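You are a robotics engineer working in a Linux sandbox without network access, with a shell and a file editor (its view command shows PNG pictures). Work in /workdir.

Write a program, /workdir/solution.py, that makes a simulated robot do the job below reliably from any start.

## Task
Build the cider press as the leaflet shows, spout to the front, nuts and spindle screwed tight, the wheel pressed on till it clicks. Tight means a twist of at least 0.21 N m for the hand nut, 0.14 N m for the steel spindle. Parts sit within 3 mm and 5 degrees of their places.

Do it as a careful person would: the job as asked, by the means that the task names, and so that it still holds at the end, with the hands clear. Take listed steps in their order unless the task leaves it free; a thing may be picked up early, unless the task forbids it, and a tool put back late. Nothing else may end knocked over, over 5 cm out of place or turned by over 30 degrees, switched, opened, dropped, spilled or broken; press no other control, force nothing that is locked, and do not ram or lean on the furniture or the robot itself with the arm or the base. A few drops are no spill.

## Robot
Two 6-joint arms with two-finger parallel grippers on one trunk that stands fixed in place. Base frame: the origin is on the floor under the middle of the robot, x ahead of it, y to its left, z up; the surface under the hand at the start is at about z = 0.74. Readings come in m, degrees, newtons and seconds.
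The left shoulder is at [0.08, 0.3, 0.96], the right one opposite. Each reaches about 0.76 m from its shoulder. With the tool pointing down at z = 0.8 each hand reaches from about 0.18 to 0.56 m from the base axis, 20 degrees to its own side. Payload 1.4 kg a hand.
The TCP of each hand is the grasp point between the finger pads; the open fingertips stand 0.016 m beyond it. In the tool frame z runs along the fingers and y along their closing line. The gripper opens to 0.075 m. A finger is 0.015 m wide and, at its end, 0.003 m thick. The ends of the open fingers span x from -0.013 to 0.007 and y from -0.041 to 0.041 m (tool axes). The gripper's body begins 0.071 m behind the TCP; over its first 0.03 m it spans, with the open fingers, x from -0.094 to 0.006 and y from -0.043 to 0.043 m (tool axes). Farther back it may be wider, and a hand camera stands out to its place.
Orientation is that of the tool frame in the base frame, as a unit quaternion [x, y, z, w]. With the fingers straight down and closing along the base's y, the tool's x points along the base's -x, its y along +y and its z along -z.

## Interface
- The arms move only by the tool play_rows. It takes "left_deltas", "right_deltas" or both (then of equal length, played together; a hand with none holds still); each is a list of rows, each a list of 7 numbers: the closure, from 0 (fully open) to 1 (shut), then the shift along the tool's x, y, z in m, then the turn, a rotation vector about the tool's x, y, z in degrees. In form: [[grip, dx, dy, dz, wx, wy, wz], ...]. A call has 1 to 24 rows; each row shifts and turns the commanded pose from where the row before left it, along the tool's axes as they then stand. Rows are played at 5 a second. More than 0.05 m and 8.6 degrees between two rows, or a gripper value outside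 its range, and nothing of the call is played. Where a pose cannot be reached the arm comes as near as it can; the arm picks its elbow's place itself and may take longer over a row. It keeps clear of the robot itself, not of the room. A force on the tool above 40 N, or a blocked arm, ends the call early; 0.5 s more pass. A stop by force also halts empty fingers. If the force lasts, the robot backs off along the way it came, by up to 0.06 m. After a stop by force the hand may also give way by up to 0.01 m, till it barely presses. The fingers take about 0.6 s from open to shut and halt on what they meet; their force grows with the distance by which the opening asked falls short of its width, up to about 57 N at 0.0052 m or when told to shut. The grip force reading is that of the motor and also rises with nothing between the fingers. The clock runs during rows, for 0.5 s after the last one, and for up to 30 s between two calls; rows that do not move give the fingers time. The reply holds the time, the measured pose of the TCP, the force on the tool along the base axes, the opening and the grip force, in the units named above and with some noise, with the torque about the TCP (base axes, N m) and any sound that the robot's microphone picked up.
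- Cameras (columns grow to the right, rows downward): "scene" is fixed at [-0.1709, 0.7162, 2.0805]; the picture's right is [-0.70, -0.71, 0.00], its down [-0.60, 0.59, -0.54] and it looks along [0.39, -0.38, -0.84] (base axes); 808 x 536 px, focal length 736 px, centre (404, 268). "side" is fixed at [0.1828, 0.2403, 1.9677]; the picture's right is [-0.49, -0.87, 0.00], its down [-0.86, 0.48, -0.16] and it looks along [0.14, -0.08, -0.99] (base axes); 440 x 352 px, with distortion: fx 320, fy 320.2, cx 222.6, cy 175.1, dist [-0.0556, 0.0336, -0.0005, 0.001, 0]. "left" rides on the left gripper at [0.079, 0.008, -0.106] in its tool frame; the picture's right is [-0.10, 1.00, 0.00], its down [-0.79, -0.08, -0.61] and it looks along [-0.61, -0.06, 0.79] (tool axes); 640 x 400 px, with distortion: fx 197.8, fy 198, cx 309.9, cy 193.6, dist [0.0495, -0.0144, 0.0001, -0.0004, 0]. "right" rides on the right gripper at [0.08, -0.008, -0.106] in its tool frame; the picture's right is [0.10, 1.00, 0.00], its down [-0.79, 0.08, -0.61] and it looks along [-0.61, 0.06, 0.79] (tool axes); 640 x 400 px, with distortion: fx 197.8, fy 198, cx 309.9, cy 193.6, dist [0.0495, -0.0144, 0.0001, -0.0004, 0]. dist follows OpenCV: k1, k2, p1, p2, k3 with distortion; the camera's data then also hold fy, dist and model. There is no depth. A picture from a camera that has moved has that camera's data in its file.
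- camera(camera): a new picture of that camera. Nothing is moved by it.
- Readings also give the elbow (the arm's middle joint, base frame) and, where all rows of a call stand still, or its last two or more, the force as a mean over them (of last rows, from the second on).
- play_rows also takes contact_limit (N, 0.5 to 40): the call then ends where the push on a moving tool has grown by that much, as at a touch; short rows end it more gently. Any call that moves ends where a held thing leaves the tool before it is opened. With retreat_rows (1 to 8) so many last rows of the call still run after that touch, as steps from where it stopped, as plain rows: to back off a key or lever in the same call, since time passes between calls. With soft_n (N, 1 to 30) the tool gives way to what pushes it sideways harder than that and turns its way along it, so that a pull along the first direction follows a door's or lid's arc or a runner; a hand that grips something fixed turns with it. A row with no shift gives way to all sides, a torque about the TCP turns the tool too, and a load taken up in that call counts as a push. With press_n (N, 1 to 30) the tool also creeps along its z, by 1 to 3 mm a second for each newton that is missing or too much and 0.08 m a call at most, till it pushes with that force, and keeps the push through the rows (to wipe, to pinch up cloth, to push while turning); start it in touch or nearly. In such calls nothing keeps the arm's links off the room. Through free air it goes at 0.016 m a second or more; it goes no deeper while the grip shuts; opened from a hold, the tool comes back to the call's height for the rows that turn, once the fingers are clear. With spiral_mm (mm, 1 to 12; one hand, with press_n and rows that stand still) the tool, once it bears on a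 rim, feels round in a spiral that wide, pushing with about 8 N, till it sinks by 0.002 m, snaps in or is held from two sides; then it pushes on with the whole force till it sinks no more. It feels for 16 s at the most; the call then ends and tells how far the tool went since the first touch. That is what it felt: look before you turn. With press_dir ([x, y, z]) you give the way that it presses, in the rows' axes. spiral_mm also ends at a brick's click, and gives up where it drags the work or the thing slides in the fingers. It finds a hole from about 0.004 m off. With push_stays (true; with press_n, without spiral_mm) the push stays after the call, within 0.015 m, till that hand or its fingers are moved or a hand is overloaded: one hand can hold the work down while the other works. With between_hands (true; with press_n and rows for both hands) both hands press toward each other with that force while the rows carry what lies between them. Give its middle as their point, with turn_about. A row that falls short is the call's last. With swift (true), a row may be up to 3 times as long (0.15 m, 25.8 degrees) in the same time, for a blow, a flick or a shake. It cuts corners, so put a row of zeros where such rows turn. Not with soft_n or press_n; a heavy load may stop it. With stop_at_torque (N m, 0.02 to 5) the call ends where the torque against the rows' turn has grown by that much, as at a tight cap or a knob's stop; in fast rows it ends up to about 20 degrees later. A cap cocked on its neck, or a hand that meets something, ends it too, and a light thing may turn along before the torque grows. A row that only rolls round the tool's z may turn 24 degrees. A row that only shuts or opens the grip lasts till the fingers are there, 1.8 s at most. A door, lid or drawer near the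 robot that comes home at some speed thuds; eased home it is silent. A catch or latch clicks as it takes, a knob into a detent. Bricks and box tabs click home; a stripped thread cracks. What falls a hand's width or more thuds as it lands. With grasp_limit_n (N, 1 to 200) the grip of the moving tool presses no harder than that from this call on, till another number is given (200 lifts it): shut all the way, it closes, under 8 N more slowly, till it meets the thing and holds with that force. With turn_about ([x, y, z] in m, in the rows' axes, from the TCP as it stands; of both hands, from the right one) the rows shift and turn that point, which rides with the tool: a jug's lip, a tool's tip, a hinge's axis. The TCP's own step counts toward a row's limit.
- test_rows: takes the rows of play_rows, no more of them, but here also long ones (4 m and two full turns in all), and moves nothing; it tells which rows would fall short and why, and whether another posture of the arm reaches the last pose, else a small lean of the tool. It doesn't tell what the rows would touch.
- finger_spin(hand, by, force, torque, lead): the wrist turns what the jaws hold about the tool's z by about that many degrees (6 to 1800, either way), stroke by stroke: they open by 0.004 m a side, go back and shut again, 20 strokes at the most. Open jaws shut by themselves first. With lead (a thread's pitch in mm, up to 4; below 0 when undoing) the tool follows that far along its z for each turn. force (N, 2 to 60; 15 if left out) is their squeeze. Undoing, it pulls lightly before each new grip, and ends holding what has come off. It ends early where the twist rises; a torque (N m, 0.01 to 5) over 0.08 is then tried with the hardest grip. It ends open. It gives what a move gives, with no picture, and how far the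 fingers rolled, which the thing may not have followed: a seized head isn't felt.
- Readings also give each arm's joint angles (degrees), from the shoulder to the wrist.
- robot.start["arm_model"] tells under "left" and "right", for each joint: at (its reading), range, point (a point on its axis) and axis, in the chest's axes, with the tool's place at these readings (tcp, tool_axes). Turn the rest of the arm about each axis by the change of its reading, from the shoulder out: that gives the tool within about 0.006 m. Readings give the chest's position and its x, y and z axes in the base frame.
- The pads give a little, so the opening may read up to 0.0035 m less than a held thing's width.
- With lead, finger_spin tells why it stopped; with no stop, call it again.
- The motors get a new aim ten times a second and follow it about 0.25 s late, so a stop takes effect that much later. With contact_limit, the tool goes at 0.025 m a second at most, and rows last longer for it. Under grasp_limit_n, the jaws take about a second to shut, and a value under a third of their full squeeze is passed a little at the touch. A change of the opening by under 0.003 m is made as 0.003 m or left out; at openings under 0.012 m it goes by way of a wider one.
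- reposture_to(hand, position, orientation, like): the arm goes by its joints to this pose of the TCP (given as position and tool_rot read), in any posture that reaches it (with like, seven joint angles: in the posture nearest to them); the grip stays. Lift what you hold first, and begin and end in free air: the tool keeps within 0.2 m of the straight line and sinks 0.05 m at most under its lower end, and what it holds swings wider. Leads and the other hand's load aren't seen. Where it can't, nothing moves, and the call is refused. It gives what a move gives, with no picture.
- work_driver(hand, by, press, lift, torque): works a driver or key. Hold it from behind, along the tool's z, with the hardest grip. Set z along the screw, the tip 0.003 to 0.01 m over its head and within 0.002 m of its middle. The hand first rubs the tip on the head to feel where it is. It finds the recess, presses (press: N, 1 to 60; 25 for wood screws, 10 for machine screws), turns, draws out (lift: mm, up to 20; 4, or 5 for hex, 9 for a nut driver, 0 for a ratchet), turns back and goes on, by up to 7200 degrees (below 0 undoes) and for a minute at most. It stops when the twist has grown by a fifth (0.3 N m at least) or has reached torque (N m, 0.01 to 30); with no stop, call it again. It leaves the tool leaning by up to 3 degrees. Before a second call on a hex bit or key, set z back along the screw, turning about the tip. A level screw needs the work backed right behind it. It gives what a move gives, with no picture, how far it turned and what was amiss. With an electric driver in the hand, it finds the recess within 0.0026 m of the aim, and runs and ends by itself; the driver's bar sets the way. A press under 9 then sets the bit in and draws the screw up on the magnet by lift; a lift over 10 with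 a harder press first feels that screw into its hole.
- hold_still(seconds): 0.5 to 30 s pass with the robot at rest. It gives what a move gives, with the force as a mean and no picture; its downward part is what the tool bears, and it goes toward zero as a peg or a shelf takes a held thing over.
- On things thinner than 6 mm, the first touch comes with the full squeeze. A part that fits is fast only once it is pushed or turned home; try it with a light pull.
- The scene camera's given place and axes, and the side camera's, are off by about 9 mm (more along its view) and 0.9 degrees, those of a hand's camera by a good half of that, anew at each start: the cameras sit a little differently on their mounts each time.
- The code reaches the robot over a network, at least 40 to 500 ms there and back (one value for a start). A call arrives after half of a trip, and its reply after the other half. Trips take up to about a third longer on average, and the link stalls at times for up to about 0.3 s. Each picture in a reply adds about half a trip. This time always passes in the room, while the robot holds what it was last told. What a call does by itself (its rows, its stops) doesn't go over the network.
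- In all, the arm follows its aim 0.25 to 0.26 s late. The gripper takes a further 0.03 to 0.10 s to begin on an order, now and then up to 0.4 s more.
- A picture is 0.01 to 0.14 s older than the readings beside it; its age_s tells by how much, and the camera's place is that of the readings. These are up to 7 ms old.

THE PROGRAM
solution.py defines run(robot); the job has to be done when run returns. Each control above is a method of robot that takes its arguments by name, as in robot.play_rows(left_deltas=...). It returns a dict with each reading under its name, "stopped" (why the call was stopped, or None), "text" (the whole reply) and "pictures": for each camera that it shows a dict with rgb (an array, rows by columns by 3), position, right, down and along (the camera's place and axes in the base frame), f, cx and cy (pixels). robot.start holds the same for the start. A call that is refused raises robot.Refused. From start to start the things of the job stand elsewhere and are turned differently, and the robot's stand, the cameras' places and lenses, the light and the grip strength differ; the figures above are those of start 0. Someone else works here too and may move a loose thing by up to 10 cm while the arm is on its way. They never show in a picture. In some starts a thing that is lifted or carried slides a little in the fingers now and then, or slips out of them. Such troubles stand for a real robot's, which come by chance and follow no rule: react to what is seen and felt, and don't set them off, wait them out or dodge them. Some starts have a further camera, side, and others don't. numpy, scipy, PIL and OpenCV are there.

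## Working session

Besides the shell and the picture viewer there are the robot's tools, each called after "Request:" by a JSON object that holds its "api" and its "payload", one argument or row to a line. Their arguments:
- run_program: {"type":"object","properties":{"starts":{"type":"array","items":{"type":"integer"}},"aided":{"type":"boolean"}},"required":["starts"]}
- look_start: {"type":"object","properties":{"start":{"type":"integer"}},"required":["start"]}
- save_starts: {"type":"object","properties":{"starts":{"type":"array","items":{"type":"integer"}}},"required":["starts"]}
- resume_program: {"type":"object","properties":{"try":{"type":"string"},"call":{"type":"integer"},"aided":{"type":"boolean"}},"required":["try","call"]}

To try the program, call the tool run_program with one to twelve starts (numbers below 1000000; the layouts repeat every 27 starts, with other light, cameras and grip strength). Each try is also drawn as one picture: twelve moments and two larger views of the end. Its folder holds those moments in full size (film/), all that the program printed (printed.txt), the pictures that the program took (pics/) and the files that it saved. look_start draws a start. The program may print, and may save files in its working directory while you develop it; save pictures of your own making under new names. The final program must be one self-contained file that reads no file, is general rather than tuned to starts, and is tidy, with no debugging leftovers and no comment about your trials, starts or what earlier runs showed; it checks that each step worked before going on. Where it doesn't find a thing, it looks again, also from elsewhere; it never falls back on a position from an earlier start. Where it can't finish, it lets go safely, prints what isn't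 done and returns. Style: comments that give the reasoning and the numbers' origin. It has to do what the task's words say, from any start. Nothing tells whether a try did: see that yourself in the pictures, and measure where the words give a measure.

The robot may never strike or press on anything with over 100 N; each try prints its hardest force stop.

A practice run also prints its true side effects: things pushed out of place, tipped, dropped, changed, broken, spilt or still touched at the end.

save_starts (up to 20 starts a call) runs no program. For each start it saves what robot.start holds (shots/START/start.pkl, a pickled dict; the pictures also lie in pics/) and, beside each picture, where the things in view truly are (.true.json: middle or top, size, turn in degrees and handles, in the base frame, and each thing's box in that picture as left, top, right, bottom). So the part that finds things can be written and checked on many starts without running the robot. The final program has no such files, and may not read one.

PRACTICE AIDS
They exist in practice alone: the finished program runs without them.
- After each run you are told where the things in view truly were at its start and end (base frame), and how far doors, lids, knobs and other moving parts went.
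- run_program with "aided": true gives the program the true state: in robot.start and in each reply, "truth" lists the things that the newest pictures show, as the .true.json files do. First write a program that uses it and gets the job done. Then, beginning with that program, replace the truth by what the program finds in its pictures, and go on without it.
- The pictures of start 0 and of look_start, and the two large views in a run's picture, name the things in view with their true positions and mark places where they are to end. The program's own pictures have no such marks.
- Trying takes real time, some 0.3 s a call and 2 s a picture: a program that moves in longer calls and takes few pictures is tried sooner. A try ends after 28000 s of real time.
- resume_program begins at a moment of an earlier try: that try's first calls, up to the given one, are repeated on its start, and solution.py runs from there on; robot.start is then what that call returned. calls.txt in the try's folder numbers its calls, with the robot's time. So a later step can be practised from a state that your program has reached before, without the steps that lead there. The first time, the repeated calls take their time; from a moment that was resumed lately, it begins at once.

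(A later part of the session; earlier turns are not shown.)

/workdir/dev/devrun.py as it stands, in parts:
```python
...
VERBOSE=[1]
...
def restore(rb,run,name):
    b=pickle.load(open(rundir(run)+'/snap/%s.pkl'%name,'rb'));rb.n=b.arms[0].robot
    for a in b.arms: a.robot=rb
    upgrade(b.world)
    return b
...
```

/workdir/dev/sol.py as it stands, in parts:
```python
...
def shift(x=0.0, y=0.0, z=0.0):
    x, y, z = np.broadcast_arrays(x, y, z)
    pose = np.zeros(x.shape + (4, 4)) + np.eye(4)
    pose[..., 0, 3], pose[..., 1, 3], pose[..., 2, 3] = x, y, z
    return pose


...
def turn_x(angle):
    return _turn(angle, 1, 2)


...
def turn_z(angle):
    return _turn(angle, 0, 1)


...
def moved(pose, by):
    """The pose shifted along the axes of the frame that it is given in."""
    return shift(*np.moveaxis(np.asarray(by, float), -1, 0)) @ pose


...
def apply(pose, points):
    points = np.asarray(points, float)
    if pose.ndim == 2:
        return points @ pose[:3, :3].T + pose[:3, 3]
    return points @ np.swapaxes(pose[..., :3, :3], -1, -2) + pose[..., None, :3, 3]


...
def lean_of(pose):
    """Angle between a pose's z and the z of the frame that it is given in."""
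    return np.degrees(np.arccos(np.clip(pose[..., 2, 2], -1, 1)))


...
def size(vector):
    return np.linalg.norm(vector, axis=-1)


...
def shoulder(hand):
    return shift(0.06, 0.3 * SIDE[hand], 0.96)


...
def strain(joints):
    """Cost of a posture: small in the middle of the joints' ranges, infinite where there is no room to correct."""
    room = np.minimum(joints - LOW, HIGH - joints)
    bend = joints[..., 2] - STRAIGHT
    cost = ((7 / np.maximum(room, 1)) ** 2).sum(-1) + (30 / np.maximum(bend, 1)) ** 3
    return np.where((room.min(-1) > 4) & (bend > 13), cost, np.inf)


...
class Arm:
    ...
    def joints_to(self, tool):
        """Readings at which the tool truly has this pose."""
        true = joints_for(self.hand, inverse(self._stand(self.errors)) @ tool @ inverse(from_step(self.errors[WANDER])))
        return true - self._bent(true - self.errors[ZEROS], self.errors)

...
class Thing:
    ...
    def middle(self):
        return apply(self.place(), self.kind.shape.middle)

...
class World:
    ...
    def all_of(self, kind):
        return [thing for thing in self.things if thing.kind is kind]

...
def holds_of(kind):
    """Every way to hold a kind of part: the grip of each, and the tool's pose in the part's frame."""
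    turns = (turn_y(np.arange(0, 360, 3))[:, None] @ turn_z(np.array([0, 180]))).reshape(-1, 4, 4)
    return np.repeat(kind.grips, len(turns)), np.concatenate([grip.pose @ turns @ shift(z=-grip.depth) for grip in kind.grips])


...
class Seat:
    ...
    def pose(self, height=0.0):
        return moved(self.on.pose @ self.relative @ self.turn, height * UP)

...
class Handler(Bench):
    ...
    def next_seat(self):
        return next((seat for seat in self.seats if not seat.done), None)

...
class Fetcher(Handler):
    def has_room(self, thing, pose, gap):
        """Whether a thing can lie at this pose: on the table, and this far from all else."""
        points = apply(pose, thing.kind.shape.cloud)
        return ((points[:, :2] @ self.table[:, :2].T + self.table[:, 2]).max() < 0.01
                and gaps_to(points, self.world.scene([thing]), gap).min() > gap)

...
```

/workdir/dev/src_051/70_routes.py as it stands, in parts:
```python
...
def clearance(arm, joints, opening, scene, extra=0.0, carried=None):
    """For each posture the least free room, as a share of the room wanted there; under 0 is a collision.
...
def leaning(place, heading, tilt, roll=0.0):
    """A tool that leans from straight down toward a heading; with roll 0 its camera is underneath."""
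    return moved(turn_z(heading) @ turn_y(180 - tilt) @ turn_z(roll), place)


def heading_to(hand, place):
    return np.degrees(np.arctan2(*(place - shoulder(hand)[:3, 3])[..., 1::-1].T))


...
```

```bash
cd /workdir/dev; cat > t68.py <<'E'
from heap import *
VERBOSE[0]=0
class D: pass
b=restore(D(),'051_start423','t1759');th=b.world.all_of(WHEEL)[0];seat=b.next_seat()
print(th.pose.round(3), b.table)
arm=b.arms[0];print(arm.hand,arm.errors[ZEROS],arm.errors[STAND]*1e3, size((th.middle()-shoulder(arm.hand)[:3,3])[:2]))
scene=b.world.scene([th]);heading=heading_to(arm.hand,th.middle())
pulls = [-length * turn_z(heading + aside)[:3, 0] for length in (0.11, 0.08, 0.05) for aside in (0, -15, 15, -30, 30)]
pull = next((pull for pull in pulls if all(b.has_room(th, moved(th.pose, part * pull), 0.008) for part in (0.5, 0.75, 1))), None)
print(heading,pull)
tips=apply(th.pose, HOOKS[th.kind][:, 0] * MM);print(tips)
tip=max(tips,key=lambda t:t@pull)
for tilt in range(36,90,4):
    n=200
    tools = leaning(tip, heading + b.rng.uniform(-15, 15, n), np.full(n,tilt), b.rng.uniform(-110, 110, n)) @ shift(z=-FINGER[0, 0] * MM)
    j=arm.joints_to(moved(tools,-.004*UP));c=clearance(arm,j,0,scene)
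    print(tilt,'bend',(j[:,2]-STRAIGHT).max().round(1),'fin',np.isfinite(strain(j)).sum(),'clear',c.max().round(2),(np.isfinite(strain(j))&(c>.8)).sum(), strain(j).min().round(1))
for t in b.world.things: print(t.kind.name,t.middle().round(3))
E
python t68.py; grep -n "def clearance" -A32 src/70_routes.py; grep -n "def leaning" -A10 src/*.py; tail -30 ../runs/051_start423/log.txt
```

```text
[[ 1.   -0.09  0.    0.67]
 [ 0.09  1.   -0.    0.66]
 [-0.    0.    1.    0.74]
 [ 0.    0.    0.    1.  ]] [[ 1.    0.02 -0.77]
 [ 1.   -0.1  -0.79]
 [-1.    0.01  0.38]
 [-0.87 -0.49  0.21]
 [-0.81 -0.58  0.15]
 [-0.99  0.14  0.33]
 [-0.09  1.   -0.64]
 [-0.35  0.94 -0.43]
 [-0.7   0.72 -0.12]
 [-0.42  0.91 -0.36]
 [ 0.97  0.24 -0.86]
 [ 0.94  0.35 -0.9 ]
 [-0.   -1.   -0.45]
 [-0.59 -0.81 -0.02]
 [-0.54 -0.84 -0.06]
 [ 0.84 -0.55 -0.77]
 [ 0.83 -0.56 -0.77]
 [-0.97  0.26  0.27]
 [ 0.17  0.99 -0.8 ]
 [ 0.42  0.91 -0.92]
 [ 0.82  0.58 -0.97]
 [ 0.64  0.77 -0.98]
 [-0.38 -0.92 -0.19]
 [-0.2  -0.98 -0.32]
 [ 0.19 -0.98 -0.56]
 [ 0.38 -0.92 -0.65]
 [ 0.71 -0.71 -0.76]
 [ 0.56 -0.83 -0.72]
 [-0.97  0.25  0.27]
 [-0.97  0.25  0.27]]
left [ 0.16  0.36  0.09 -0.92  0.92 -1.43] [    2.99     0.1     -1.85   118.24 -1114.93    -0.02] 0.707795736407277
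30.335281563935474 [-0.09 -0.06 -0.  ]
[[0.69 0.67 0.75]
 [0.67 0.68 0.75]
 [0.65 0.67 0.75]
 [0.65 0.64 0.75]
 [0.67 0.63 0.75]
 [0.69 0.65 0.75]]
36 bend 34.3 fin 35 clear 0.89 0 1.3
40 bend 42.6 fin 88 clear 0.72 0 0.7
44 bend 49.0 fin 163 clear 0.65 0 0.5
48 bend 54.3 fin 200 clear 0.61 0 0.3
52 bend 57.9 fin 200 clear 0.56 0 0.3
56 bend 61.7 fin 200 clear 0.52 0 0.2
60 bend 64.1 fin 198 clear 0.45 0 0.2
64 bend 65.4 fin 199 clear -0.09 0 0.2
68 bend 65.8 fin 199 clear -0.66 0 0.2
72 bend 66.0 fin 200 clear -1.27 0 0.2
76 bend 65.9 fin 200 clear -2.13 0 0.2
80 bend 65.7 fin 200 clear -2.97 0 0.2
84 bend 65.2 fin 200 clear -3.81 0 0.2
88 bend 64.3 fin 200 clear -4.63 0 0.3
base [0.6  0.15 0.84]
rack [ 0.43 -0.13  0.76]
stave [0.6  0.09 0.82]
stave [0.66 0.15 0.82]
stave [0.64 0.1  0.82]
stave [0.54 0.15 0.82]
stave [0.56 0.1  0.82]
stave [0.64 0.19 0.82]
stave [0.56 0.19 0.82]
stave [0.6  0.21 0.82]
beam [0.6  0.15 0.92]
hoop [0.6  0.15 0.87]
ring [0.6  0.15 0.78]
ram [0.6  0.15 0.83]
wheel [0.67 0.66 0.75]
cup [ 0.47 -0.34  0.77]
nut [0.6  0.27 0.94]
nut [0.6  0.03 0.94]
pan [0.58 0.15 0.77]
spindle [0.6  0.15 0.93]
8:def clearance(arm, joints, opening, scene, extra=0.0, carried=None):
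9-    """For each posture the least free room, as a share of the room wanted there; under 0 is a collision.
10-
11-    The room wanted grows from 1.5 mm at the fingertips, which the camera watches, to 9 mm at the rest of
12-    the arm, and is at least `extra`.  `carried` is a shape with its pose in the tool's axes.
13-    """
14-    fingers = finger_points(round(opening / MM))
15-    cloud = np.zeros((0, 3)) if carried is None else apply(carried[1], carried[0].cloud)
16-    radii = np.r_[BALLS[:, 4] * MM, fingers[:, 3], np.zeros(len(cloud))]
17-    wanted = np.r_[np.full(len(BALLS), 9 * MM), 1.5 * MM + 1.2 * fingers[:, 3], np.full(len(cloud), 2 * MM)]
18-    on_hand = np.r_[BALLS[:, 0] == 6, np.ones(len(radii) - len(BALLS), bool)]
19-    shares = []
20-    for chunk in np.array_split(np.arange(len(joints)), 1 + len(joints) // 120):
21-        links = arm.links(joints[chunk])
22-        points = np.concatenate([balls_at(links), apply(links[-1], np.vstack([fingers[:, :3], cloud]))], 1)
23-        room = np.maximum(wanted, np.broadcast_to(extra, len(joints))[chunk, None])
24-        gaps = np.where(on_hand, np.minimum(points[..., 2] - arm.floor, points[..., 0] - STAND_FRONT), 1)
25-        for upper in np.flatnonzero(BALLS[:, 0] == 1):
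26-            gaps = np.minimum(gaps, np.where(on_hand, size(points - points[:, [upper]]) - radii[upper], 1))
27-        flat, within = points.reshape(-1, 3), (radii + 2.5 * room).ravel()
28-        for shape, pose in scene:
29-            close = np.flatnonzero(((flat - apply(pose, shape.middle)) ** 2).sum(1) < (shape.radius + within) ** 2)
30-            if len(close):
31-                found = shape.distances(apply(inverse(pose), flat[close]), within[close])
32-                gaps.ravel()[close] = np.minimum(gaps.ravel()[close], found)
33-        shares.append(np.minimum((gaps - radii) / room, 2.5).min(1))
34-    return np.concatenate(shares)
35-
36-
37-def leaning(place, heading, tilt, roll=0.0):
38-    """A tool that leans from straight down toward a heading; with roll 0 its camera is underneath."""
39-    return moved(turn_z(heading) @ turn_y(180 - tilt) @ turn_z(roll), place)
40-
src/70_routes.py:37:def leaning(place, heading, tilt, roll=0.0):
src/70_routes.py-38-    """A tool that leans from straight down toward a heading; with roll 0 its camera is underneath."""
src/70_routes.py-39-    return moved(turn_z(heading) @ turn_y(180 - tilt) @ turn_z(roll), place)
src/70_routes.py-40-
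src/70_routes.py-41-
src/70_routes.py-42-def heading_to(hand, place):
src/70_routes.py-43-    return np.degrees(np.arctan2(*(place - shoulder(hand)[:3, 3])[..., 1::-1].T))
src/70_routes.py-44-
src/70_routes.py-45-
src/70_routes.py-46-def travel(one, other):
src/70_routes.py-47-    """Rough measure of the way between two postures, in tens of degrees of a large joint."""
-- fit 16 wheel call 1764 t 3018.8
    direct wheel inf 1764  F [ 0.4 -0.4  1.3] w44.0   
While fitting the wheel: the wheel is out of reach.
== snap t1764 call 1764 t 3018.8
-- fit 16 wheel call 1769 t 3030.3
    direct wheel inf 1769  F [-0.7  1.4 -1.1] w44.0   
While fitting the wheel: the wheel is out of reach.
== snap t1769 call 1769 t 3030.3
-- fit 16 wheel call 1774 t 3043.1
    direct wheel inf 1774  F [ 0.3 -0.1  0.4] w44.0   
While fitting the wheel: the wheel is out of reach.
Traceback (most recent call last):
  File "/workdir/dev/full.py", line 38, in go_on
    try: b.build();print('BUILT')
         ~~~~~~~^^
  File "/workdir/dev/sol.py", line 2840, in build
    self.fit(seat := self.next_seat())
    ~~~~~~~~^^^^^^^^^^^^^^^^^^^^^^^^^^
  File "/workdir/dev/full.py", line 11, in fit
    _fit(b,seat)
    ~~~~^^^^^^^^
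  File "/workdir/dev/sol.py", line 2783, in fit
    thing = self.fetch(begun[:1] or loose, seat)
  File "/workdir/dev/sol.py", line 2591, in fetch
    do()
    ~~^^
  File "/workdir/dev/sol.py", line 2499, in draw_near
    raise NoWay(f"the {thing.kind.name} is out of reach")
sol.NoWay: the wheel is out of reach
RESULT done 16 failures [(16, 'wheel', 12)] time 3298 wait 2812 robot 3050 calls 1776
```

```bash
cd /workdir/dev; cat src/85_handling.py
```

```text
# --------------------------------------------------------------------------------------
# Taking parts and setting them into their seats.
# --------------------------------------------------------------------------------------

# The narrowest lead-ins take about a millimetre.
AIM = 0.0008


# A stretch of the way into a seat: the part's poses in the seat's frame, the height that a point of the part
# has to get under, and another point by which the part is guided already.
Stage = collections.namedtuple("Stage", "poses gate point pivot", defaults=(np.zeros(3), None))


class Seat:
    """A part's place on another thing, in mm.

    The two first meet when the part is `entry` over that place, and the last edge that can stop it is `lip` over it.
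    From `free` over it the part is guided well enough to slide home by its weight.  There it can shift by `play`
    and lean by `sway` degrees.  A part that `spins` fits in any turn.
    """

    def __init__(self, kind, on, pose, entry, lip=16, free=0, play=0.4, sway=0.3, spins=False, thread=None):
        self.kind, self.on, self.relative = kind, on, scaled(pose, MM)
        self.entry, self.free, self.play, self.sway = entry * MM, free * MM, play * MM, sway
        self.gate = (free + min(entry, lip)) / 2 * MM
        self.spins, self.thread = spins, thread
        self.turns = turn_z(np.arange(ROUND) * 360 / ROUND) if spins else kind.alike
        self.rise = self.entry - self.free + ABOVE
        # The part that is meant for it, and the turn in which that goes in.
        self.thing, self.turn = None, np.eye(4)
        self.done, self.failures, self.regrip = False, 0, False

    def pose(self, height=0.0):
        return moved(self.on.pose @ self.relative @ self.turn, height * UP)

    def site(self, arm, scene):
        grips, holds = holds_of(self.kind)
        firm = np.array([not grip.in_passing for grip in grips])
        site = Site(arm, self.kind, self.pose(self.free), self.rise, scene, firm, self.turns)
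        if self.kind is WHEEL:
            # The robot stops where the wrist is wound up by 31 degrees.  At a lean of 50 that is enough for 33 N.
            site.cost += 0.4 * (1 + self.failures) * np.maximum(lean_of(holds @ turn_x(180)) - 50, 0)
        return site

    def misfit(self, thing):
        """The step from the seat to the thing, in the turn in which it is nearest."""
        steps = to_step(inverse(self.pose() @ self.turns) @ thing.place())
        return steps[size(steps[:, 3:]).argmin()]

    def has(self, thing):
        """Whether a thing has passed the seat's mouth."""
        off = self.misfit(thing)
        return off[2] < self.gate and size(off[:2]) < 0.004 + self.play and size(off[3:5]) < 12

    def fits(self, thing):
        """Whether a thing is home, as far as a picture tells: to about 2 mm and 2.5 degrees.

        A stave is loose in its slot, so one that looks a little high again and again shows only a blurred picture's error.
        """
        off, doubt = self.misfit(thing), 0.0008 * min(self.failures, 2) * (self.kind is STAVE)
        return self.has(thing) and off[2] < 0.0022 + doubt and size(off[3:5]) < 2.5 + 1.5 * self.sway

    def stages(self, side):
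        """The way in.  A long part leans, so that its end on this side goes first."""

        def at(height, lean=0.0, aside=0.0):
            return shift(side * aside, 0, height) @ turn_y(side * lean)

        mouth, home = self.entry, Stage([at(self.free)], self.gate)
        if self.kind is STAVE:
            # The ends of a slot have no lead-in, so a stave goes in by one corner and then slides to that end.
            return [Stage([at(mouth - 0.001, 2.5, -0.002), at(mouth - 0.004, 2, 0.0007), at(self.free)], self.gate)]
        if self.kind is BEAM:
            # The wrist cannot aim both holes at once.  Each degree of lean sets them 2.1 mm off the middle's height.
            hole = np.array([side * ROD_Y * MM, 0, 0])
            return [Stage([at(mouth + 0.0043, 2.5), at(mouth - 0.0027, 2.5)], mouth - 0.0035, hole),
                    Stage([at(mouth - 0.0123, 2)], mouth - 0.0035, -hole, hole), home]
        if mouth - self.free < 0.01:
            return [Stage([at(mouth - 0.001), at(self.free)], self.gate)]
        # A part that is sent far beyond an edge on which it has caught only slides off or tips.
        return [Stage([at(mouth - 0.001), at(mouth - 0.008)], mouth - 0.0035), home]

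    def offset(self, thing, point):
        """Where a point of a thing is, from its place in the seat."""
        return apply(inverse(self.pose()) @ thing.place(), point) - point


class Handler(Bench):
    seats = ()

    def next_seat(self):
        return next((seat for seat in self.seats if not seat.done), None)

    def look_at_held(self, thing, slide=1.0):
        """See how a thing sits between the fingers, in which it may have slid."""
        self.world.loosen(thing, slide * SLIDE)
        self.look(thing.holder)
        if thing.holder.is_empty():
            raise Trouble(f"the {thing.kind.name} has slipped out of the fingers")

    def cross_check(self, thing):
        """Let the other camera see a held thing from the side, and tell whether it did.  Its own hardly tells how far off it is."""
        other, shots, seen = self.world.other(thing.holder), [], False
        self.world.loosen(thing, 1.5 * SLIDE)
        if thing.kind is PAN:
            self.world.loosen_about_foot(thing, SPUN)
        for _ in range(2):
            shots.append(self.view(other, thing.middle(), 0.19 + 0.6 * thing.kind.shape.radius,
                                   [shot.joints for shot in shots], thing.holder.camera()[:3, 3]))
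            if shots[-1] is None:
                break
            self.world.absorb(shots[-1])
            self.report("cross", thing, self.next_seat(), other)
            if seen := thing.points > 15 and thing.match > thing.least + 0.15:
                break
        self.park(other)
        self.look_at_held(thing, 0)
        return seen

    def reach_for(self, thing, arm, grip, hold):
        """Bring the open fingers round a thing, looking on the way.  `hold` is the tool's pose in its frame."""

        def tool(back):
            return thing.place() @ hold @ shift(z=-back)

        if thing.holder is None:
            self.park(self.world.other(arm))
        self.go(arm, arm.joints_to(tool(STANDOFF)), grip.opening)
        if thing.holder is None and not thing.seated:
            self.world.loosen(thing.carrier(), NUDGED)
        for back in (STANDOFF, 0.02, 0):
            if back < STANDOFF:
                arm.follow(arm.line(tool(back)), 0.5)
                arm.settle(tool(back), 0.0012)
            self.look(arm)
            if not thing.confirmed() and thing.points > (20 if back == STANDOFF else 30):
                raise missing(thing)
        arm.settle(tool(0), AIM)
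        arm.grip = grip

    def shut_on(self, thing, arm, force=200):
        arm.set_fingers(0, grasp_limit_n=force)
        if arm.is_empty() or not -0.0045 < arm.width - arm.grip.width < 0.0035:
            thing.lost = thing.holder is None
            raise Trouble(f"the fingers closed to {arm.width / MM:.0f} mm on the {thing.kind.name}")

    def take(self, thing, site, hold):
        """Grip a thing in the given way, lift it, and see how it sits between the fingers."""
        arm, giver, kind = site.arm, thing.holder, thing.kind
        if giver is arm:
            return
        grips, holds = holds_of(kind)
        grip, turn = grips[hold], kind.alike[site.turn[hold]]
        self.reach_for(thing, arm, grip, turn @ holds[hold])
        self.shut_on(thing, arm)
        # The pads bring the gripped faces square to the closing line and to its middle.
        faces = inverse(arm.tool()) @ thing.place() @ turn @ grip.pose
        square = from_step(np.r_[0, 0, 0, np.degrees(np.cross(faces[:3, 1], [0, np.sign(faces[1, 1]), 0]))])
        faces = moved(square @ moved(faces, -faces[:3, 3]), faces[:3, 3] * [1, 0, 1])
        if giver is None:
            thing.origin = thing.pose, thing.on
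        self.world.put(thing, faces @ inverse(turn @ grip.pose), GRIPPED, holder=arm)
        thing.seated = False
        if giver is None:
            arm.follow(arm.line(moved(arm.tool(), site.rise * UP)), 0.3, free=False)
        else:
            # The taker has to bear the weight before the giver opens.  Till then it may well count as blocked.
            with contextlib.suppress(Trouble):
                arm.push([0])
            self.back_off(giver)
        # A stave's foot is hard to tell from the rack behind it.
        if kind is not STAVE:
            self.look_at_held(thing, 0)

    def back_off(self, arm):
        arm.set_fingers(arm.grip.opening)
        arm.follow(arm.line(arm.tool() @ shift(z=-STANDOFF)), 0.5)

    def turn_costs(self, thing, seat):
        """What it costs to seat a thing as it is held, for each turn in which it fits."""
        arm, tools = thing.holder, seat.pose(seat.free) @ seat.turns @ inverse(thing.pose)
        costs = effort(arm, thing.kind, tools, np.repeat(arm.grip, len(tools)), seat.pose(seat.free), seat.rise,
                       self.obstacles(arm), -0.2)
        if not np.isfinite(costs.min()):
            raise BadHold(f"the {thing.kind.name} cannot be brought to its place as it is held")
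        return costs

    def carry_to(self, thing, seat):
        """Carry a held thing to above its seat, in the best of the turns in which it fits there."""
        arm = thing.holder
        self.park(self.world.other(arm))
        seat.turn = seat.turn @ seat.turns[self.turn_costs(thing, seat).argmin()]
        self.go(arm, arm.joints_to(seat.pose(seat.free + seat.rise) @ inverse(thing.pose)))

    def hover(self, thing, seat, stage):
        """Bring a held thing to where the shoulder alone will lower it to a stage's first pose.  Returns whether it got there."""
        arm = thing.holder
        for attempt in range(6):
            point = apply(thing.pose, stage.point)
            tool = arm.raised(seat.pose() @ stage.poses[0] @ inverse(thing.pose), point, 0.0055)
            if not arm.settle(tool, AIM, point, 0.0022, lenience=1 + 0.12 * attempt):
                break
            if attempt and size(apply(tool, point) - apply(arm.tool(), point)) > 0.006:
                return False
            self.look_at_held(thing, 0)
        return True

    def enter(self, thing, seat, stages):
        """Lower a hovering thing through the stages, coaxing it where it catches.  Returns whether it went in."""
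        arm, first = thing.holder, stages[0]
        start = arm.tool()
        for stage in stages:
            for pose in stage.poses:
                stop = seat.pose() @ pose @ inverse(thing.pose)
                if pose is first.poses[0]:
                    point = apply(thing.pose, first.point)
                    stop = arm.raised(start, point, (apply(stop, point) - apply(start, point))[2])
                # A joint that is turned back at once overshoots, so the way goes on from where the thing has got to.
                if arm.tool()[2, 3] > stop[2, 3] - 0.002:
                    arm.follow(arm.line(stop, start), 0.08 + 2 * size((stop - start)[:3, 3]), free=False)
                start = stop
                self.report("down", thing, seat)
            if not self.has_passed(thing, seat, stage):
                if size(seat.offset(thing, stage.point)[:2]) > 0.008 + seat.play:
                    return False
                self.coax(thing, seat, stage)
                if not self.has_passed(thing, seat, stage):
                    return False
                start = arm.tool()
        # A stave that is let go on top of the ring falls into the basket, where no hand gets at it.
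        if thing.kind is STAVE and not thing.confirmed():
            return (self.cross_check(thing) or thing.confirmed()) and seat.has(thing)
        return seat.has(thing)

    def look_at_seat(self, thing, seat):
        """See how a held thing stands in its seat.  Touching the pan may have shifted that."""
        if seat.on.kind in (PAN, RING):
            self.world.loosen(self.world.all_of(PAN)[0], CREEP)
        self.look_at_held(thing, 0.5)
        self.report("look", thing, seat)

    def has_passed(self, thing, seat, stage):
        self.look_at_seat(thing, seat)
        off = seat.offset(thing, stage.point)
        return off[2] < stage.gate and size(off[:2]) < 0.004 + seat.play

    def coax(self, thing, seat, stage):
        """Rub a thing that has caught over its seat with a light push, most widely along the camera's line of sight."""
        arm, turns = thing.holder, np.linspace(0, 1, 21)[1:, None]
        spiral = turn_z(900 * turns[:, 0])[:, :3, 0] * np.minimum(np.minimum(2.5 * turns, 1), 8 * (1 - turns))
        pose = seat.pose() @ stage.poses[-1]
        pose = moved(pose, (apply(thing.place(), stage.point) - apply(pose, stage.point)) * UP)
        if stage.pivot is None:
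            sight = (pose - arm.camera())[:3, 3]
            poses = moved(pose, apply(turn_z(np.degrees(np.arctan2(sight[1], sight[0]))), spiral * (0.0035, 0.002, 0)))
        else:
            poses = pose @ shift(*stage.pivot) @ turn_z(1.3 * spiral[:, 0]) @ shift(*-stage.pivot)
        arm.follow(arm.joints_to(moved(poses, -0.003 * turns * UP) @ inverse(thing.pose)), 0.05, free=False, press=1.5)
        arm.push([0.7])

    def insert(self, thing, seat):
        """Get a held thing into its seat.  Where that fails, lift it, look at it from two sides and aim anew."""
        arm = thing.holder
        for attempt in range(5):
            self.look_at_held(thing)
            if attempt or thing.kind in (NUT, SPINDLE, WHEEL) or not thing.confirmed():
                self.cross_check(thing)
            self.turn_costs(thing, seat)
            # The far end goes first, where the wrist's give takes it anyway, unless that overstretches the arm.
            far = np.copysign(1, (thing.place() - arm.links()[3])[:3, 3] @ seat.pose()[:3, 0])
            stages = seat.stages(min((far, -far), key=lambda side: 0.6 * (side != far) + strain(
                arm.joints_to(seat.pose(0.006) @ seat.stages(side)[0].poses[0] @ inverse(thing.pose)))))
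            there = self.hover(thing, seat, stages[0])
            self.report("hover", thing, seat)
            if there and self.enter(thing, seat, stages):
                return
            rise = seat.entry + 0.008 - seat.offset(thing, stages[0].point)[2]
            arm.follow(arm.line(moved(arm.tool(), max(rise, 0.004 if there else 0.015) * UP)), 0.15, free=False)
            arm.pin()
        raise BadHold(f"the {thing.kind.name} did not go into its seat")

    def off_axis(self, pose):
        return (pose - self.base.pose)[:3, 3] * [1, 1, 0]

    def centre(self, thing, seat):
        """Bring a held thing onto the axis of the press, within the play of its seat, just short of resting there."""
        arm = thing.holder
        for attempt in range(5):
            off = seat.misfit(thing)
            if size(self.off_axis(thing.place())) < 0.0007 + 0.00015 * attempt and off[2] < seat.free + 0.002:
                return
            home = thing.place() @ inverse(from_step(off))
            goal = moved(home, seat.free * UP - self.off_axis(home))
            arm.settle(goal @ inverse(thing.pose), 0.0005, thing.pose[:3, 3], 0.0015, 2, free=False)
            self.look_at_seat(thing, seat)

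    def press_home(self, thing, seat):
        """Push ever harder till a click is heard.  Push fits take up to 25 N, and the joints' friction about 5.

        A push ends within its call, since the robot takes itself for blocked where a call ends with one.
        Where this hold cannot push hard enough, the thing is left in its seat to be taken with another.
        """
        arm, joints, stopped = thing.holder, thing.holder.joints, False
        for force in (15, 21, 26, 31, 36):
            try:
                arm.push([*np.linspace(0, force, 11)[1:], force, force, *np.linspace(force, 0, 10)], joints)
            except Trouble:
                if arm.is_empty() or not seat.has(thing):
                    raise
                stopped = True
            self.report("press %d" % force, thing, None)
            if any(sound in arm.sounds for sound in ("snap", "click")):
                return
            if stopped:
                break
        self.world.put(thing, thing.place(), ASKEW, on=seat.on)
        self.back_off(arm)
        self.look(arm)
        raise Trouble(f"the {thing.kind.name} did not click")

    def check_not_perched(self, stave, seat, shot):
        """A stave that stands on top of the ring has half its outline in common with one in the slot."""
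        pose, allowed = seat.pose(seat.entry), np.diag(np.array([0.004, 0.004, 0.002, 4, 4, 4]) ** 2)
        match = Match(shot.picture, [(STAVE.shape, pose)] + self.world.scene([stave]) + shot.aim(), 0, allowed, self.rng)
        if match.points > 20 and match.share > max(stave.match + 0.15, 0.77):
            self.world.put(stave, pose @ from_step(match.step), ASKEW)
            raise Trouble("the stave stands on top of the ring")

    def let_go(self, thing, seat):
        """Open the hand, draw it back, and see that the thing sits as it should."""
        arm = thing.holder
        # Like turns cannot be told apart, so the part's frame may as well be that of its seat.
        seat.turn = seat.turn @ turn_z(yaw_of(inverse(seat.pose()) @ thing.place())) if seat.spins else np.eye(4)
        self.world.put(thing, seat.pose(), ASKEW, on=seat.on)
        self.back_off(arm)
        for shot in itertools.chain([self.look(arm)], itertools.islice(self.views_of(thing.middle(), 0.25, []), 3)):
            self.report("left", thing, seat, arm)
            if thing.kind is STAVE:
                self.check_not_perched(thing, seat, shot)
            if thing.confirmed() and seat.fits(thing):
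                play, twist = seat.play + 0.0002, 90 if seat.spins else 1.5
                self.world.tie(thing, seat.on, seat.misfit(thing), (play, play, 0.0005, seat.sway, seat.sway, twist))
                thing.seated = True
                return
            self.world.loosen(thing, ASKEW)
        raise Trouble(f"the {thing.kind.name} sits askew") if thing.confirmed() else missing(thing)
```

```bash
cd /workdir/dev; cat > t69.py <<'E'
from heap import *
VERBOSE[0]=0
class D: pass
b=restore(D(),'051_start423','t1759');th=b.world.all_of(WHEEL)[0];seat=b.next_seat()
arm=b.arms[0];scene=b.world.scene([th]);print(arm.floor,TABLE_Z,th.pose[:3,3])
grips,holds=holds_of(WHEEL)
tools=((th.pose@WHEEL.alike)[:,None]@holds).reshape(-1,4,4);G=np.tile(grips,6)
tilt=lean_of(tools@turn_x(180));j=arm.joints_to(tools);j2=arm.joints_to(moved(tools,.025*UP));s=np.maximum(strain(j),strain(j2))
for k,g in enumerate(WHEEL.grips):
    m=np.flatnonzero((G==g)&np.isfinite(s)&(tilt<70))
    if not len(m): print(k,'none');continue
    c=clearance(arm,j[m],g.opening,scene+[(WHEEL.shape,th.pose)])
    o=np.argsort(-c)[:4]
    print(k,[(round(tilt[m[i]]),round(c[i],2),round(s[m[i]],1),j[m[i]].round()) for i in o])
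E
python t69.py; grep -l "hook" ../runs/*/log.txt | head -30; grep -h -B1 "hook" ../runs/04[358]*/log.txt ../runs/051*/log.txt | head -40
```

```text
0.74 0.74 [0.67 0.66 0.74]
0 [(60, np.float64(-1.78), np.float64(5.6), array([36., 85., 31.,  8., 25., 18.])), (60, np.float64(-1.78), np.float64(5.6), array([36., 85., 31.,  8., 25., 18.])), (63, np.float64(-2.66), np.float64(1.8), array([36., 82., 39., -0., 26., 17.])), (63, np.float64(-2.66), np.float64(1.8), array([36., 82., 39., -0., 26., 17.]))]
1 [(57, np.float64(-0.9), np.float64(1.9), array([32., 81., 39.,  5.,  9.,  9.])), (57, np.float64(-0.9), np.float64(1.9), array([32., 81., 39.,  5.,  9.,  9.])), (60, np.float64(-1.78), np.float64(0.9), array([33., 79., 46., -3., 10.,  8.])), (60, np.float64(-1.78), np.float64(0.9), array([33., 79., 46., -3., 10.,  8.]))]
2 [(54, np.float64(-0.02), np.float64(6.2), array([29., 84., 30., 12., -6., -2.])), (54, np.float64(-0.02), np.float64(6.2), array([29., 84., 30., 12., -6., -2.])), (57, np.float64(-0.9), np.float64(1.5), array([29., 80., 41.,  3., -6., -1.])), (57, np.float64(-0.9), np.float64(1.5), array([29., 80., 41.,  3., -6., -1.]))]
3 [(57, np.float64(-0.91), np.float64(8.1), array([ 26.,  85.,  29.,  12., -21., -12.])), (57, np.float64(-0.91), np.float64(8.1), array([ 26.,  85.,  29.,  12., -21., -12.])), (60, np.float64(-1.79), np.float64(1.8), array([ 26.,  82.,  39.,   2., -22., -11.])), (60, np.float64(-1.79), np.float64(1.8), array([ 26.,  82.,  39.,   2., -22., -11.]))]
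4 [(54, np.float64(-1.12), np.float64(2.0), array([32., 81., 38., 11., 20., 18.])), (54, np.float64(-1.13), np.float64(12.1), array([ 27.,  86.,  27.,  20., -31., -23.])), (57, np.float64(-2.02), np.float64(0.9), array([32., 78., 45.,  3., 21., 17.])), (57, np.float64(-2.03), np.float64(2.1), array([ 26.,  82.,  38.,  11., -33., -22.]))]
../runs/037_start170/log.txt
../runs/037_start175/log.txt
../runs/037_start184/log.txt
../runs/040_start197/log.txt
../runs/040_start202/log.txt
../runs/045_start332/log.txt
../runs/045_start336/log.txt
../runs/045_start346/log.txt
../runs/048_start384/log.txt
../runs/048_start391/log.txt
../runs/051_start413/log.txt
../runs/051_start417/log.txt
    direct hoop inf 722  F [ 0.2 -0.3 -0.8] w74.8   
    hook tilt 40 cost 5.3 722  F [-0.4  0.2 -0.1] w45.6   
--
    direct hoop inf 591  F [ 0.7  0.3 -0.3] w74.6   
    hook tilt 49 cost 5.8 591  F [0.3 0.3 0.4] w24.1   
--
    direct hoop inf 514  F [-1.5  0.5 -0.3] w75.0   
    hook tilt 41 cost 5.0 514  F [ 0.5 -0.1  0.3] w24.0   
--
    direct hoop inf 535  F [-0.8  0.  -0.8] w74.7   
    hook tilt 40 cost 5.2 535  F [0.3 0.3 0.9] w23.9   
--
    direct ring inf 117  F [-0.9  1.  -0.2] w18.6   
    hook tilt 44 cost 5.4 117  F [-0.9  1.  -0.2] w18.6   
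--
    direct hoop inf 778  F [-0.1 -0.8  0. ] w74.5   
    hook tilt 41 cost 5.2 778  F [-0.6  0.5  0.5] w45.8   
--
    direct hoop inf 671  F [ 1.1  0.  -0.6] w74.7   
    hook tilt 46 cost 5.8 671  F [0.7 0.4 1.1] w45.6   
```

```bash
cd /workdir/dev; cat layouts.py | head -30; ls ../shots | head -40; cat src/80_survey.py
```

```text
import json,glob,numpy as np
def layout(n):
    T={}
    for f in sorted(glob.glob(f'/workdir/shots/{n}/pics/*.true.json')):
        for t in json.load(open(f))['things']:
            T[(t['name'],tuple(t['centre']))]=t
    L={}
    for (k,_),t in T.items(): L.setdefault(k,[]).append(t)
    return L
if __name__=='__main__':
  d=lambda p:'%3.0f/%3.0f'%(100*np.hypot(p[0]-.06,p[1]-.3),100*np.hypot(p[0]-.06,p[1]+.3))
  print('n  base xy       base    pan     ring    beam    yaw  hoop    ram     spind   stave(far from L, far from R) yaw nuts')
  for n in range(27):
    L=layout(n);p=np.array(L['juice pan'][0]['centre'][:2])-[0,.0165];b=p+[.105,-.305]
    g=lambda k:d(L[k][0]['centre']) if k in L else '   -   '
    S=np.array([t['centre'] for t in L['oak stave']])
    print('%2d %.3f %.3f'%(n,*b),d(b),d(p),g('slotted ring'),g('cross beam'),'%4.0f'%L['cross beam'][0]['yaw'],g('top hoop'),g('wooden ram'),g('steel spindle'),'%3.0f %3.0f %4.0f'%(100*np.hypot(S[:,0]-.06,S[:,1]-.3).max(),100*np.hypot(S[:,0]-.06,S[:,1]+.3).max(),L['oak stave'][0]['yaw']),len(S),[d(t['centre']) for t in L.get('hand nut',[])],L['juice pan'][0]['yaw'])
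0
1
10
11
12
13
14
15
16
17
18
19
2
20
21
22
23
24
25
26
27
3
38
4
42
5
52
6
7
8
9
# --------------------------------------------------------------------------------------
# Getting about, and getting to know the table.
# --------------------------------------------------------------------------------------

# High up and out to its own side, an arm is in nobody's way or view.
PARKED = {hand: np.array([52 * side, -8, 85, 55, 0, 0]) for hand, side in SIDE.items()}


def missing(thing):
    thing.lost = True
    return Trouble(f"the {thing.kind.name} is not where it was")


class Bench:
    def __init__(self, robot):
        self.arms = [Arm(robot, hand) for hand in SIDE]
        self.world = World(self.arms)
        self.rng = np.random.default_rng(0)
        # A fit to a picture that breaks down in its numbers (a ValueError) is a mishap like any other.
        self.mishaps = (Trouble, robot.Refused, ValueError)
        # All that is taken for granted of the base: it stands somewhere within reach, about square to the robot.
        self.base = self.world.add(BASE, shift(0.57, 0.05, TABLE_Z), (0.08, 0.14, 0.0001, 0.01, 0.01, 8))

    def look(self, arm):
        return self.world.look(arm)

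    def obstacles(self, arm, without=()):
        return self.world.scene([arm.held, *without]) + self.world.other(arm).outline()

    def can_go(self, arm, joints, opening=None):
        """Go to a posture by a free way if there is one.  The wrist trails by up to 0.02 m at full pace."""
        arm.pin()
        opening = arm.opening if opening is None else opening
        width = max(opening, arm.width) if arm.held is None else arm.width
        for spare, pace in ((0.03, 1.0), (0.015, 0.6), (0.008, 0.45), (0.004, 0.3)):
            stops = route(arm, joints, self.obstacles(arm), width, spare, self.rng)
            if stops is not None:
                arm.follow(stops, pace if arm.held is None else min(pace, 0.7), opening=opening)
                return True
        return False

    def go(self, arm, joints, opening=None):
        if not self.can_go(arm, joints, opening):
            raise Trouble(f"no free way was found for the {arm.hand} arm")

    def is_parked(self, arm):
        return travel(arm.joints, PARKED[arm.hand]) < 0.5

    def park(self, arm):
        if not self.is_parked(arm):
            self.go(arm, PARKED[arm.hand])

    def view(self, arm, target, distance, unlike=(), across=None):
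        """A picture of a place, or None if this arm cannot see it."""
        for farther in (1, 1.2, 1.45):
            joints = viewpoint(arm, np.asarray(target), distance * farther, self.obstacles(arm), self.rng, unlike, across)
            if joints is not None and self.can_go(arm, joints, WIDEST if arm.held is None else None):
                return Shot(arm, self.world.other(arm))
        return None

    def get_clear(self, arm):
        """After a mishap: open an empty hand and draw it back, then go straight up till there is room."""
        arm.halt()
        tool = arm.tool()
        if arm.held is None and arm.opening == 0:
            arm.set_fingers(arm.width + 0.012)
        if arm.held is None and np.isfinite(strain(arm.joints_to(tool @ shift(z=-STANDOFF)))):
            arm.follow(arm.line(tool := tool @ shift(z=-STANDOFF)), 0.3)
        heights = np.arange(0.03, 0.14, 0.01)
        joints = arm.joints_to(moved(tool, heights[:, None] * UP))
        room = clearance(arm, joints, arm.width, self.obstacles(arm), 0.01, arm.cargo())
        room = np.where(np.isfinite(strain(joints)), np.minimum(room, 1), -np.inf)
        if np.isfinite(room.max()):
            arm.follow(arm.line(arm.tool(joints[room.argmax()])), 0.2, free=False)

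    def views_of(self, target, distance, seen):
        """Pictures of a place from ever new sides, by the nearer arm if it can.  `seen` gathers them."""
        for arm in sorted(self.arms, key=lambda arm: size(target - shoulder(arm.hand)[:3, 3]) + (arm.held is not None)):
            for _ in range(3):
                if size(target - shoulder(arm.hand)[:3, 3]) > 0.85 + distance / 2:
                    break
                self.park(self.world.other(arm))
                shot = self.view(arm, target, distance, [shot.joints for shot in seen if shot.arm is arm])
                if shot is None:
                    break
                self.world.absorb(shot)
                seen.append(shot)
                yield shot

    def confirm(self, thing, seen):
        """Whether close pictures show a thing where it is thought to be: one of them plainly, or two fairly."""
        margin = -0.1
        for _ in itertools.islice(self.views_of(thing.middle(), 0.18 + 0.6 * thing.kind.shape.radius, seen), 3):
            margin += min(thing.points / 30, 1) * (thing.match - thing.least - 0.15)
            if not -0.3 < margin < 0.05:
                break
        return margin >= 0.05 and (thing.kind is not PAN or self.find_spout(thing, seen))

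    def find_spout(self, pan, seen):
        """Whether pictures show the pan's spout plainly.  The bowl alone looks alike in eight turns."""
        turns, allowed = turn_z(np.arange(0, 360, 5)), np.diag(np.array([0.0007, 0.0007, 0.0005, 0.2, 0.2, 2]) ** 2)
        borne, points = np.zeros((2, len(turns)))
        shots = [shot for shot in seen if size(shot.picture.pose[:3, 3] - pan.middle()) < 0.45]
        for _ in range(8):
            for shot in shots:
                others = [(BOWL.shape, pan.pose)] + self.world.scene([pan]) + shot.aim()
                for k, pose in enumerate(pan.pose @ turns):
                    match = Match(shot.picture, [(SPOUT.shape, pose)] + others, 0, allowed, self.rng)
                    borne[k], points[k] = borne[k] + match.share * match.points, points[k] + match.points
            # The spout has about 0.7 of its outline borne out, a bare stretch of the wall 0.4 at the most.
            shares = borne / (points + 20)
            if shares.max() > 0.55:
                if 1 < shares.argmax() < len(turns) - 1:
                    self.world.put(pan, pan.pose @ turns[shares.argmax()], SEEN_FROM_AFAR)
                return True
            # A stretch that no picture has shown yet is as good a guess as a fair match.
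            guess = turns[((borne + 10) / (points + 20)).argmax()]
            shots = list(itertools.islice(self.views_of(apply(pan.pose @ guess, SPOUT.shape.middle), 0.25, seen), 1))
        return False

    def guesses(self, thing, kind, chart, known, middle):
        """Share, pose and spread of the two best guesses at where a thing lies.  `kind` includes what it carries."""
        found = [(share, pose, spread_of(pose)) for share, pose in chart.likely(kind, kind.rests, known, self.rng)[:2]]
        # From above some things look alike either way up, and one that has not fallen hardly lies another way.
        for fall in kind.falls:
            share, pose = chart.likely(kind, [fall], known, self.rng)[0]
            found.append((share - (0.02 if thing.fallen else 0.15), pose, spread_of(pose)))
        # A pose that is free in all ways fits more easily by chance.  Steel has no colour to be sought by.
        if max(guess[0] for guess in found) < 0.8 and kind.grips and kind.shape.stuff[0] != STEEL:
            share, pose = chart.heaped(kind, known, middle, self.rng)
            found.append(((share - 0.1) * (share > 0.7), pose, ASKEW))
        return [guess for guess in sorted(found, key=lambda guess: -guess[0])[:2] if guess[0] > thing.least]

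    def find(self, thing):
        """Look for a thing: where it was, then round that place, then all over the table."""
        if thing.carrier() is not thing:
            self.find(thing.carrier())
        kind, before, on, last, shots = thing.kind, thing.pose, thing.on, thing.middle(), []
        group = [thing, *self.world.riders(thing)]
        if kind is RACK and len(group) > 1:
            kind = rack_with([scaled(inverse(before) @ each.pose, 1 / MM) for each in group[1:]], 1)
        self.world.loosen(thing, NUDGED)
        found = not thing.fallen and self.confirm(thing, shots)
        for middle, half in ((last, (0.14, 0.14)), (last, (0.2, 0.2)), self.whole_table()):
            if found:
                break
            self.world.put(thing, before, ASKEW, on=on)
            if middle is last:
                list(itertools.islice(self.views_of(last * [1, 1, 0] + TABLE_Z * UP, 0.2 + half[0], shots), 2))
            else:
                shots += [shot for arm in self.arms for shot in self.look_over(arm)]
            if not shots:
                continue
            known = self.world.scene(group)
            for share, pose, spread in self.guesses(thing, kind, Chart(shots, known, middle, half), known, middle):
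                if not found:
                    self.world.put(thing, pose, spread)
                    found = self.confirm(thing, shots)
                    thing.seated &= not found
                self.report("find %s %.2f %s tilt %.0f %s %s" % (kind.name, share, apply(pose, kind.shape.middle).round(3), lean_of(pose), spread is ASKEW, found), thing, None, self.arms[0])
        for each in group:
            each.misses = 0
        if not found:
            self.world.put(thing, before, ASKEW, on=on)
            thing.lost |= thing.seated
            raise Trouble(f"the {kind.name} was not found")
        thing.lost = thing.fallen = False

    def calibrate(self, arm):
        """Learn an arm's errors from the fixed base, seen in postures as unlike as can be."""
        # The base is still bare, so a picture counts only if it shows nearly all the edges that it should.
        shots, good, usual, self.base.least = [], 0, self.base.least, 0.72
        for _ in range(14):
            target = self.base.pose[:3, 3] + self.rng.normal(0, 0.03 if good else 0.06, 3) * [1, 1, 0]
            shot = self.view(arm, target, 0.43 if good < 2 else 0.38, [shot.joints for shot in shots])
            if shot is not None:
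                shots.append(shot)
                if good >= 3 or self.world.steer(shot, self.base):
                    self.world.absorb(shot)
                    good += self.base.confirmed()
            if good == 5:
                self.base.least = usual
                return shots
        raise Trouble(f"the {arm.hand} camera did not find the base")

    def whole_table(self):
        """Middle and half sizes of the stretch of table round the base that an arm could reach."""
        return self.base.pose[:3, 3] - (0.03, 0, 0), (0.26, 0.64)

    def look_over(self, arm):
        """Pictures of the arm's own half of the table, each so far ahead of the base and to the side of it."""
        shots = []
        self.park(self.world.other(arm))
        for ahead, aside in ((-0.17, 0.05), (-0.13, 0.27), (0.1, 0.25), (0.05, 0.47), (-0.13, 0.47)):
            shot = self.view(arm, self.base.pose[:3, 3] + [ahead, aside * SIDE[arm.hand], 0], 0.37)
            if shot is not None:
                self.world.absorb(shot)
                shots.append(shot)
        return shots

    def add(self, kind, pose):
        if kind is FULL_RACK:
            rack = self.world.add(RACK, pose, SEEN_FROM_AFAR)
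            for slot in RACK_SLOTS:
                self.world.add(STAVE, pose @ scaled(slot, MM), SEATED, on=rack)
        else:
            self.world.add(kind, pose, spread_of(pose))

    def table_outline(self):
        """What is surely table: all that lies between the things.  The spindle may have rolled over the edge."""
        corners = [apply(thing.pose, thing.kind.shape.corners) for thing in self.world.things if thing.kind is not SPINDLE]
        return ConvexHull(np.vstack(corners)[:, :2]).equations

    def survey(self):
        shots = []
        for arm in self.arms:
            # Back and up is free: the arm came from there, and the rods stand farther out.
            arm.pin(moved(arm.read, (-0.04, 0, 0.11)))
        for arm in self.arms:
            self.park(self.world.other(arm))
            shots += self.calibrate(arm) + self.look_over(arm)
        self.world.anchor(self.base)
        # Steel is grey like the table and known only by edges, so it is sought when the rest can be left out.
        for kinds in ((FULL_RACK, BEAM, HOOP, RING, RAM, WHEEL, CUP, NUT, NUT), (PAN,), (SPINDLE,)):
            chart = Chart(shots, self.world.scene(), *self.whole_table())
            for kind in kinds:
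                share, pose = chart.likely(kind, kind.rests, self.world.scene(), self.rng)[0]
                self.add(kind, pose)
                # True finds have shares of about 0.7 to 0.95, false ones up to 0.6.
                self.world.things[-1].lost = share < 0.7 and kind not in (FULL_RACK, CUP)
                self.report("%s %.2f" % (kind.name, share), None, None, self.arms[0])
            for shot in shots:
                self.world.absorb(shot)
        for thing in self.world.things:
            thing.misses = 0
        for arm in self.arms:
            arm.floor = TABLE_Z
        self.table = self.table_outline()
        pan, = self.world.all_of(PAN)
        pan.lost = pan.lost or not self.find_spout(pan, shots)
```

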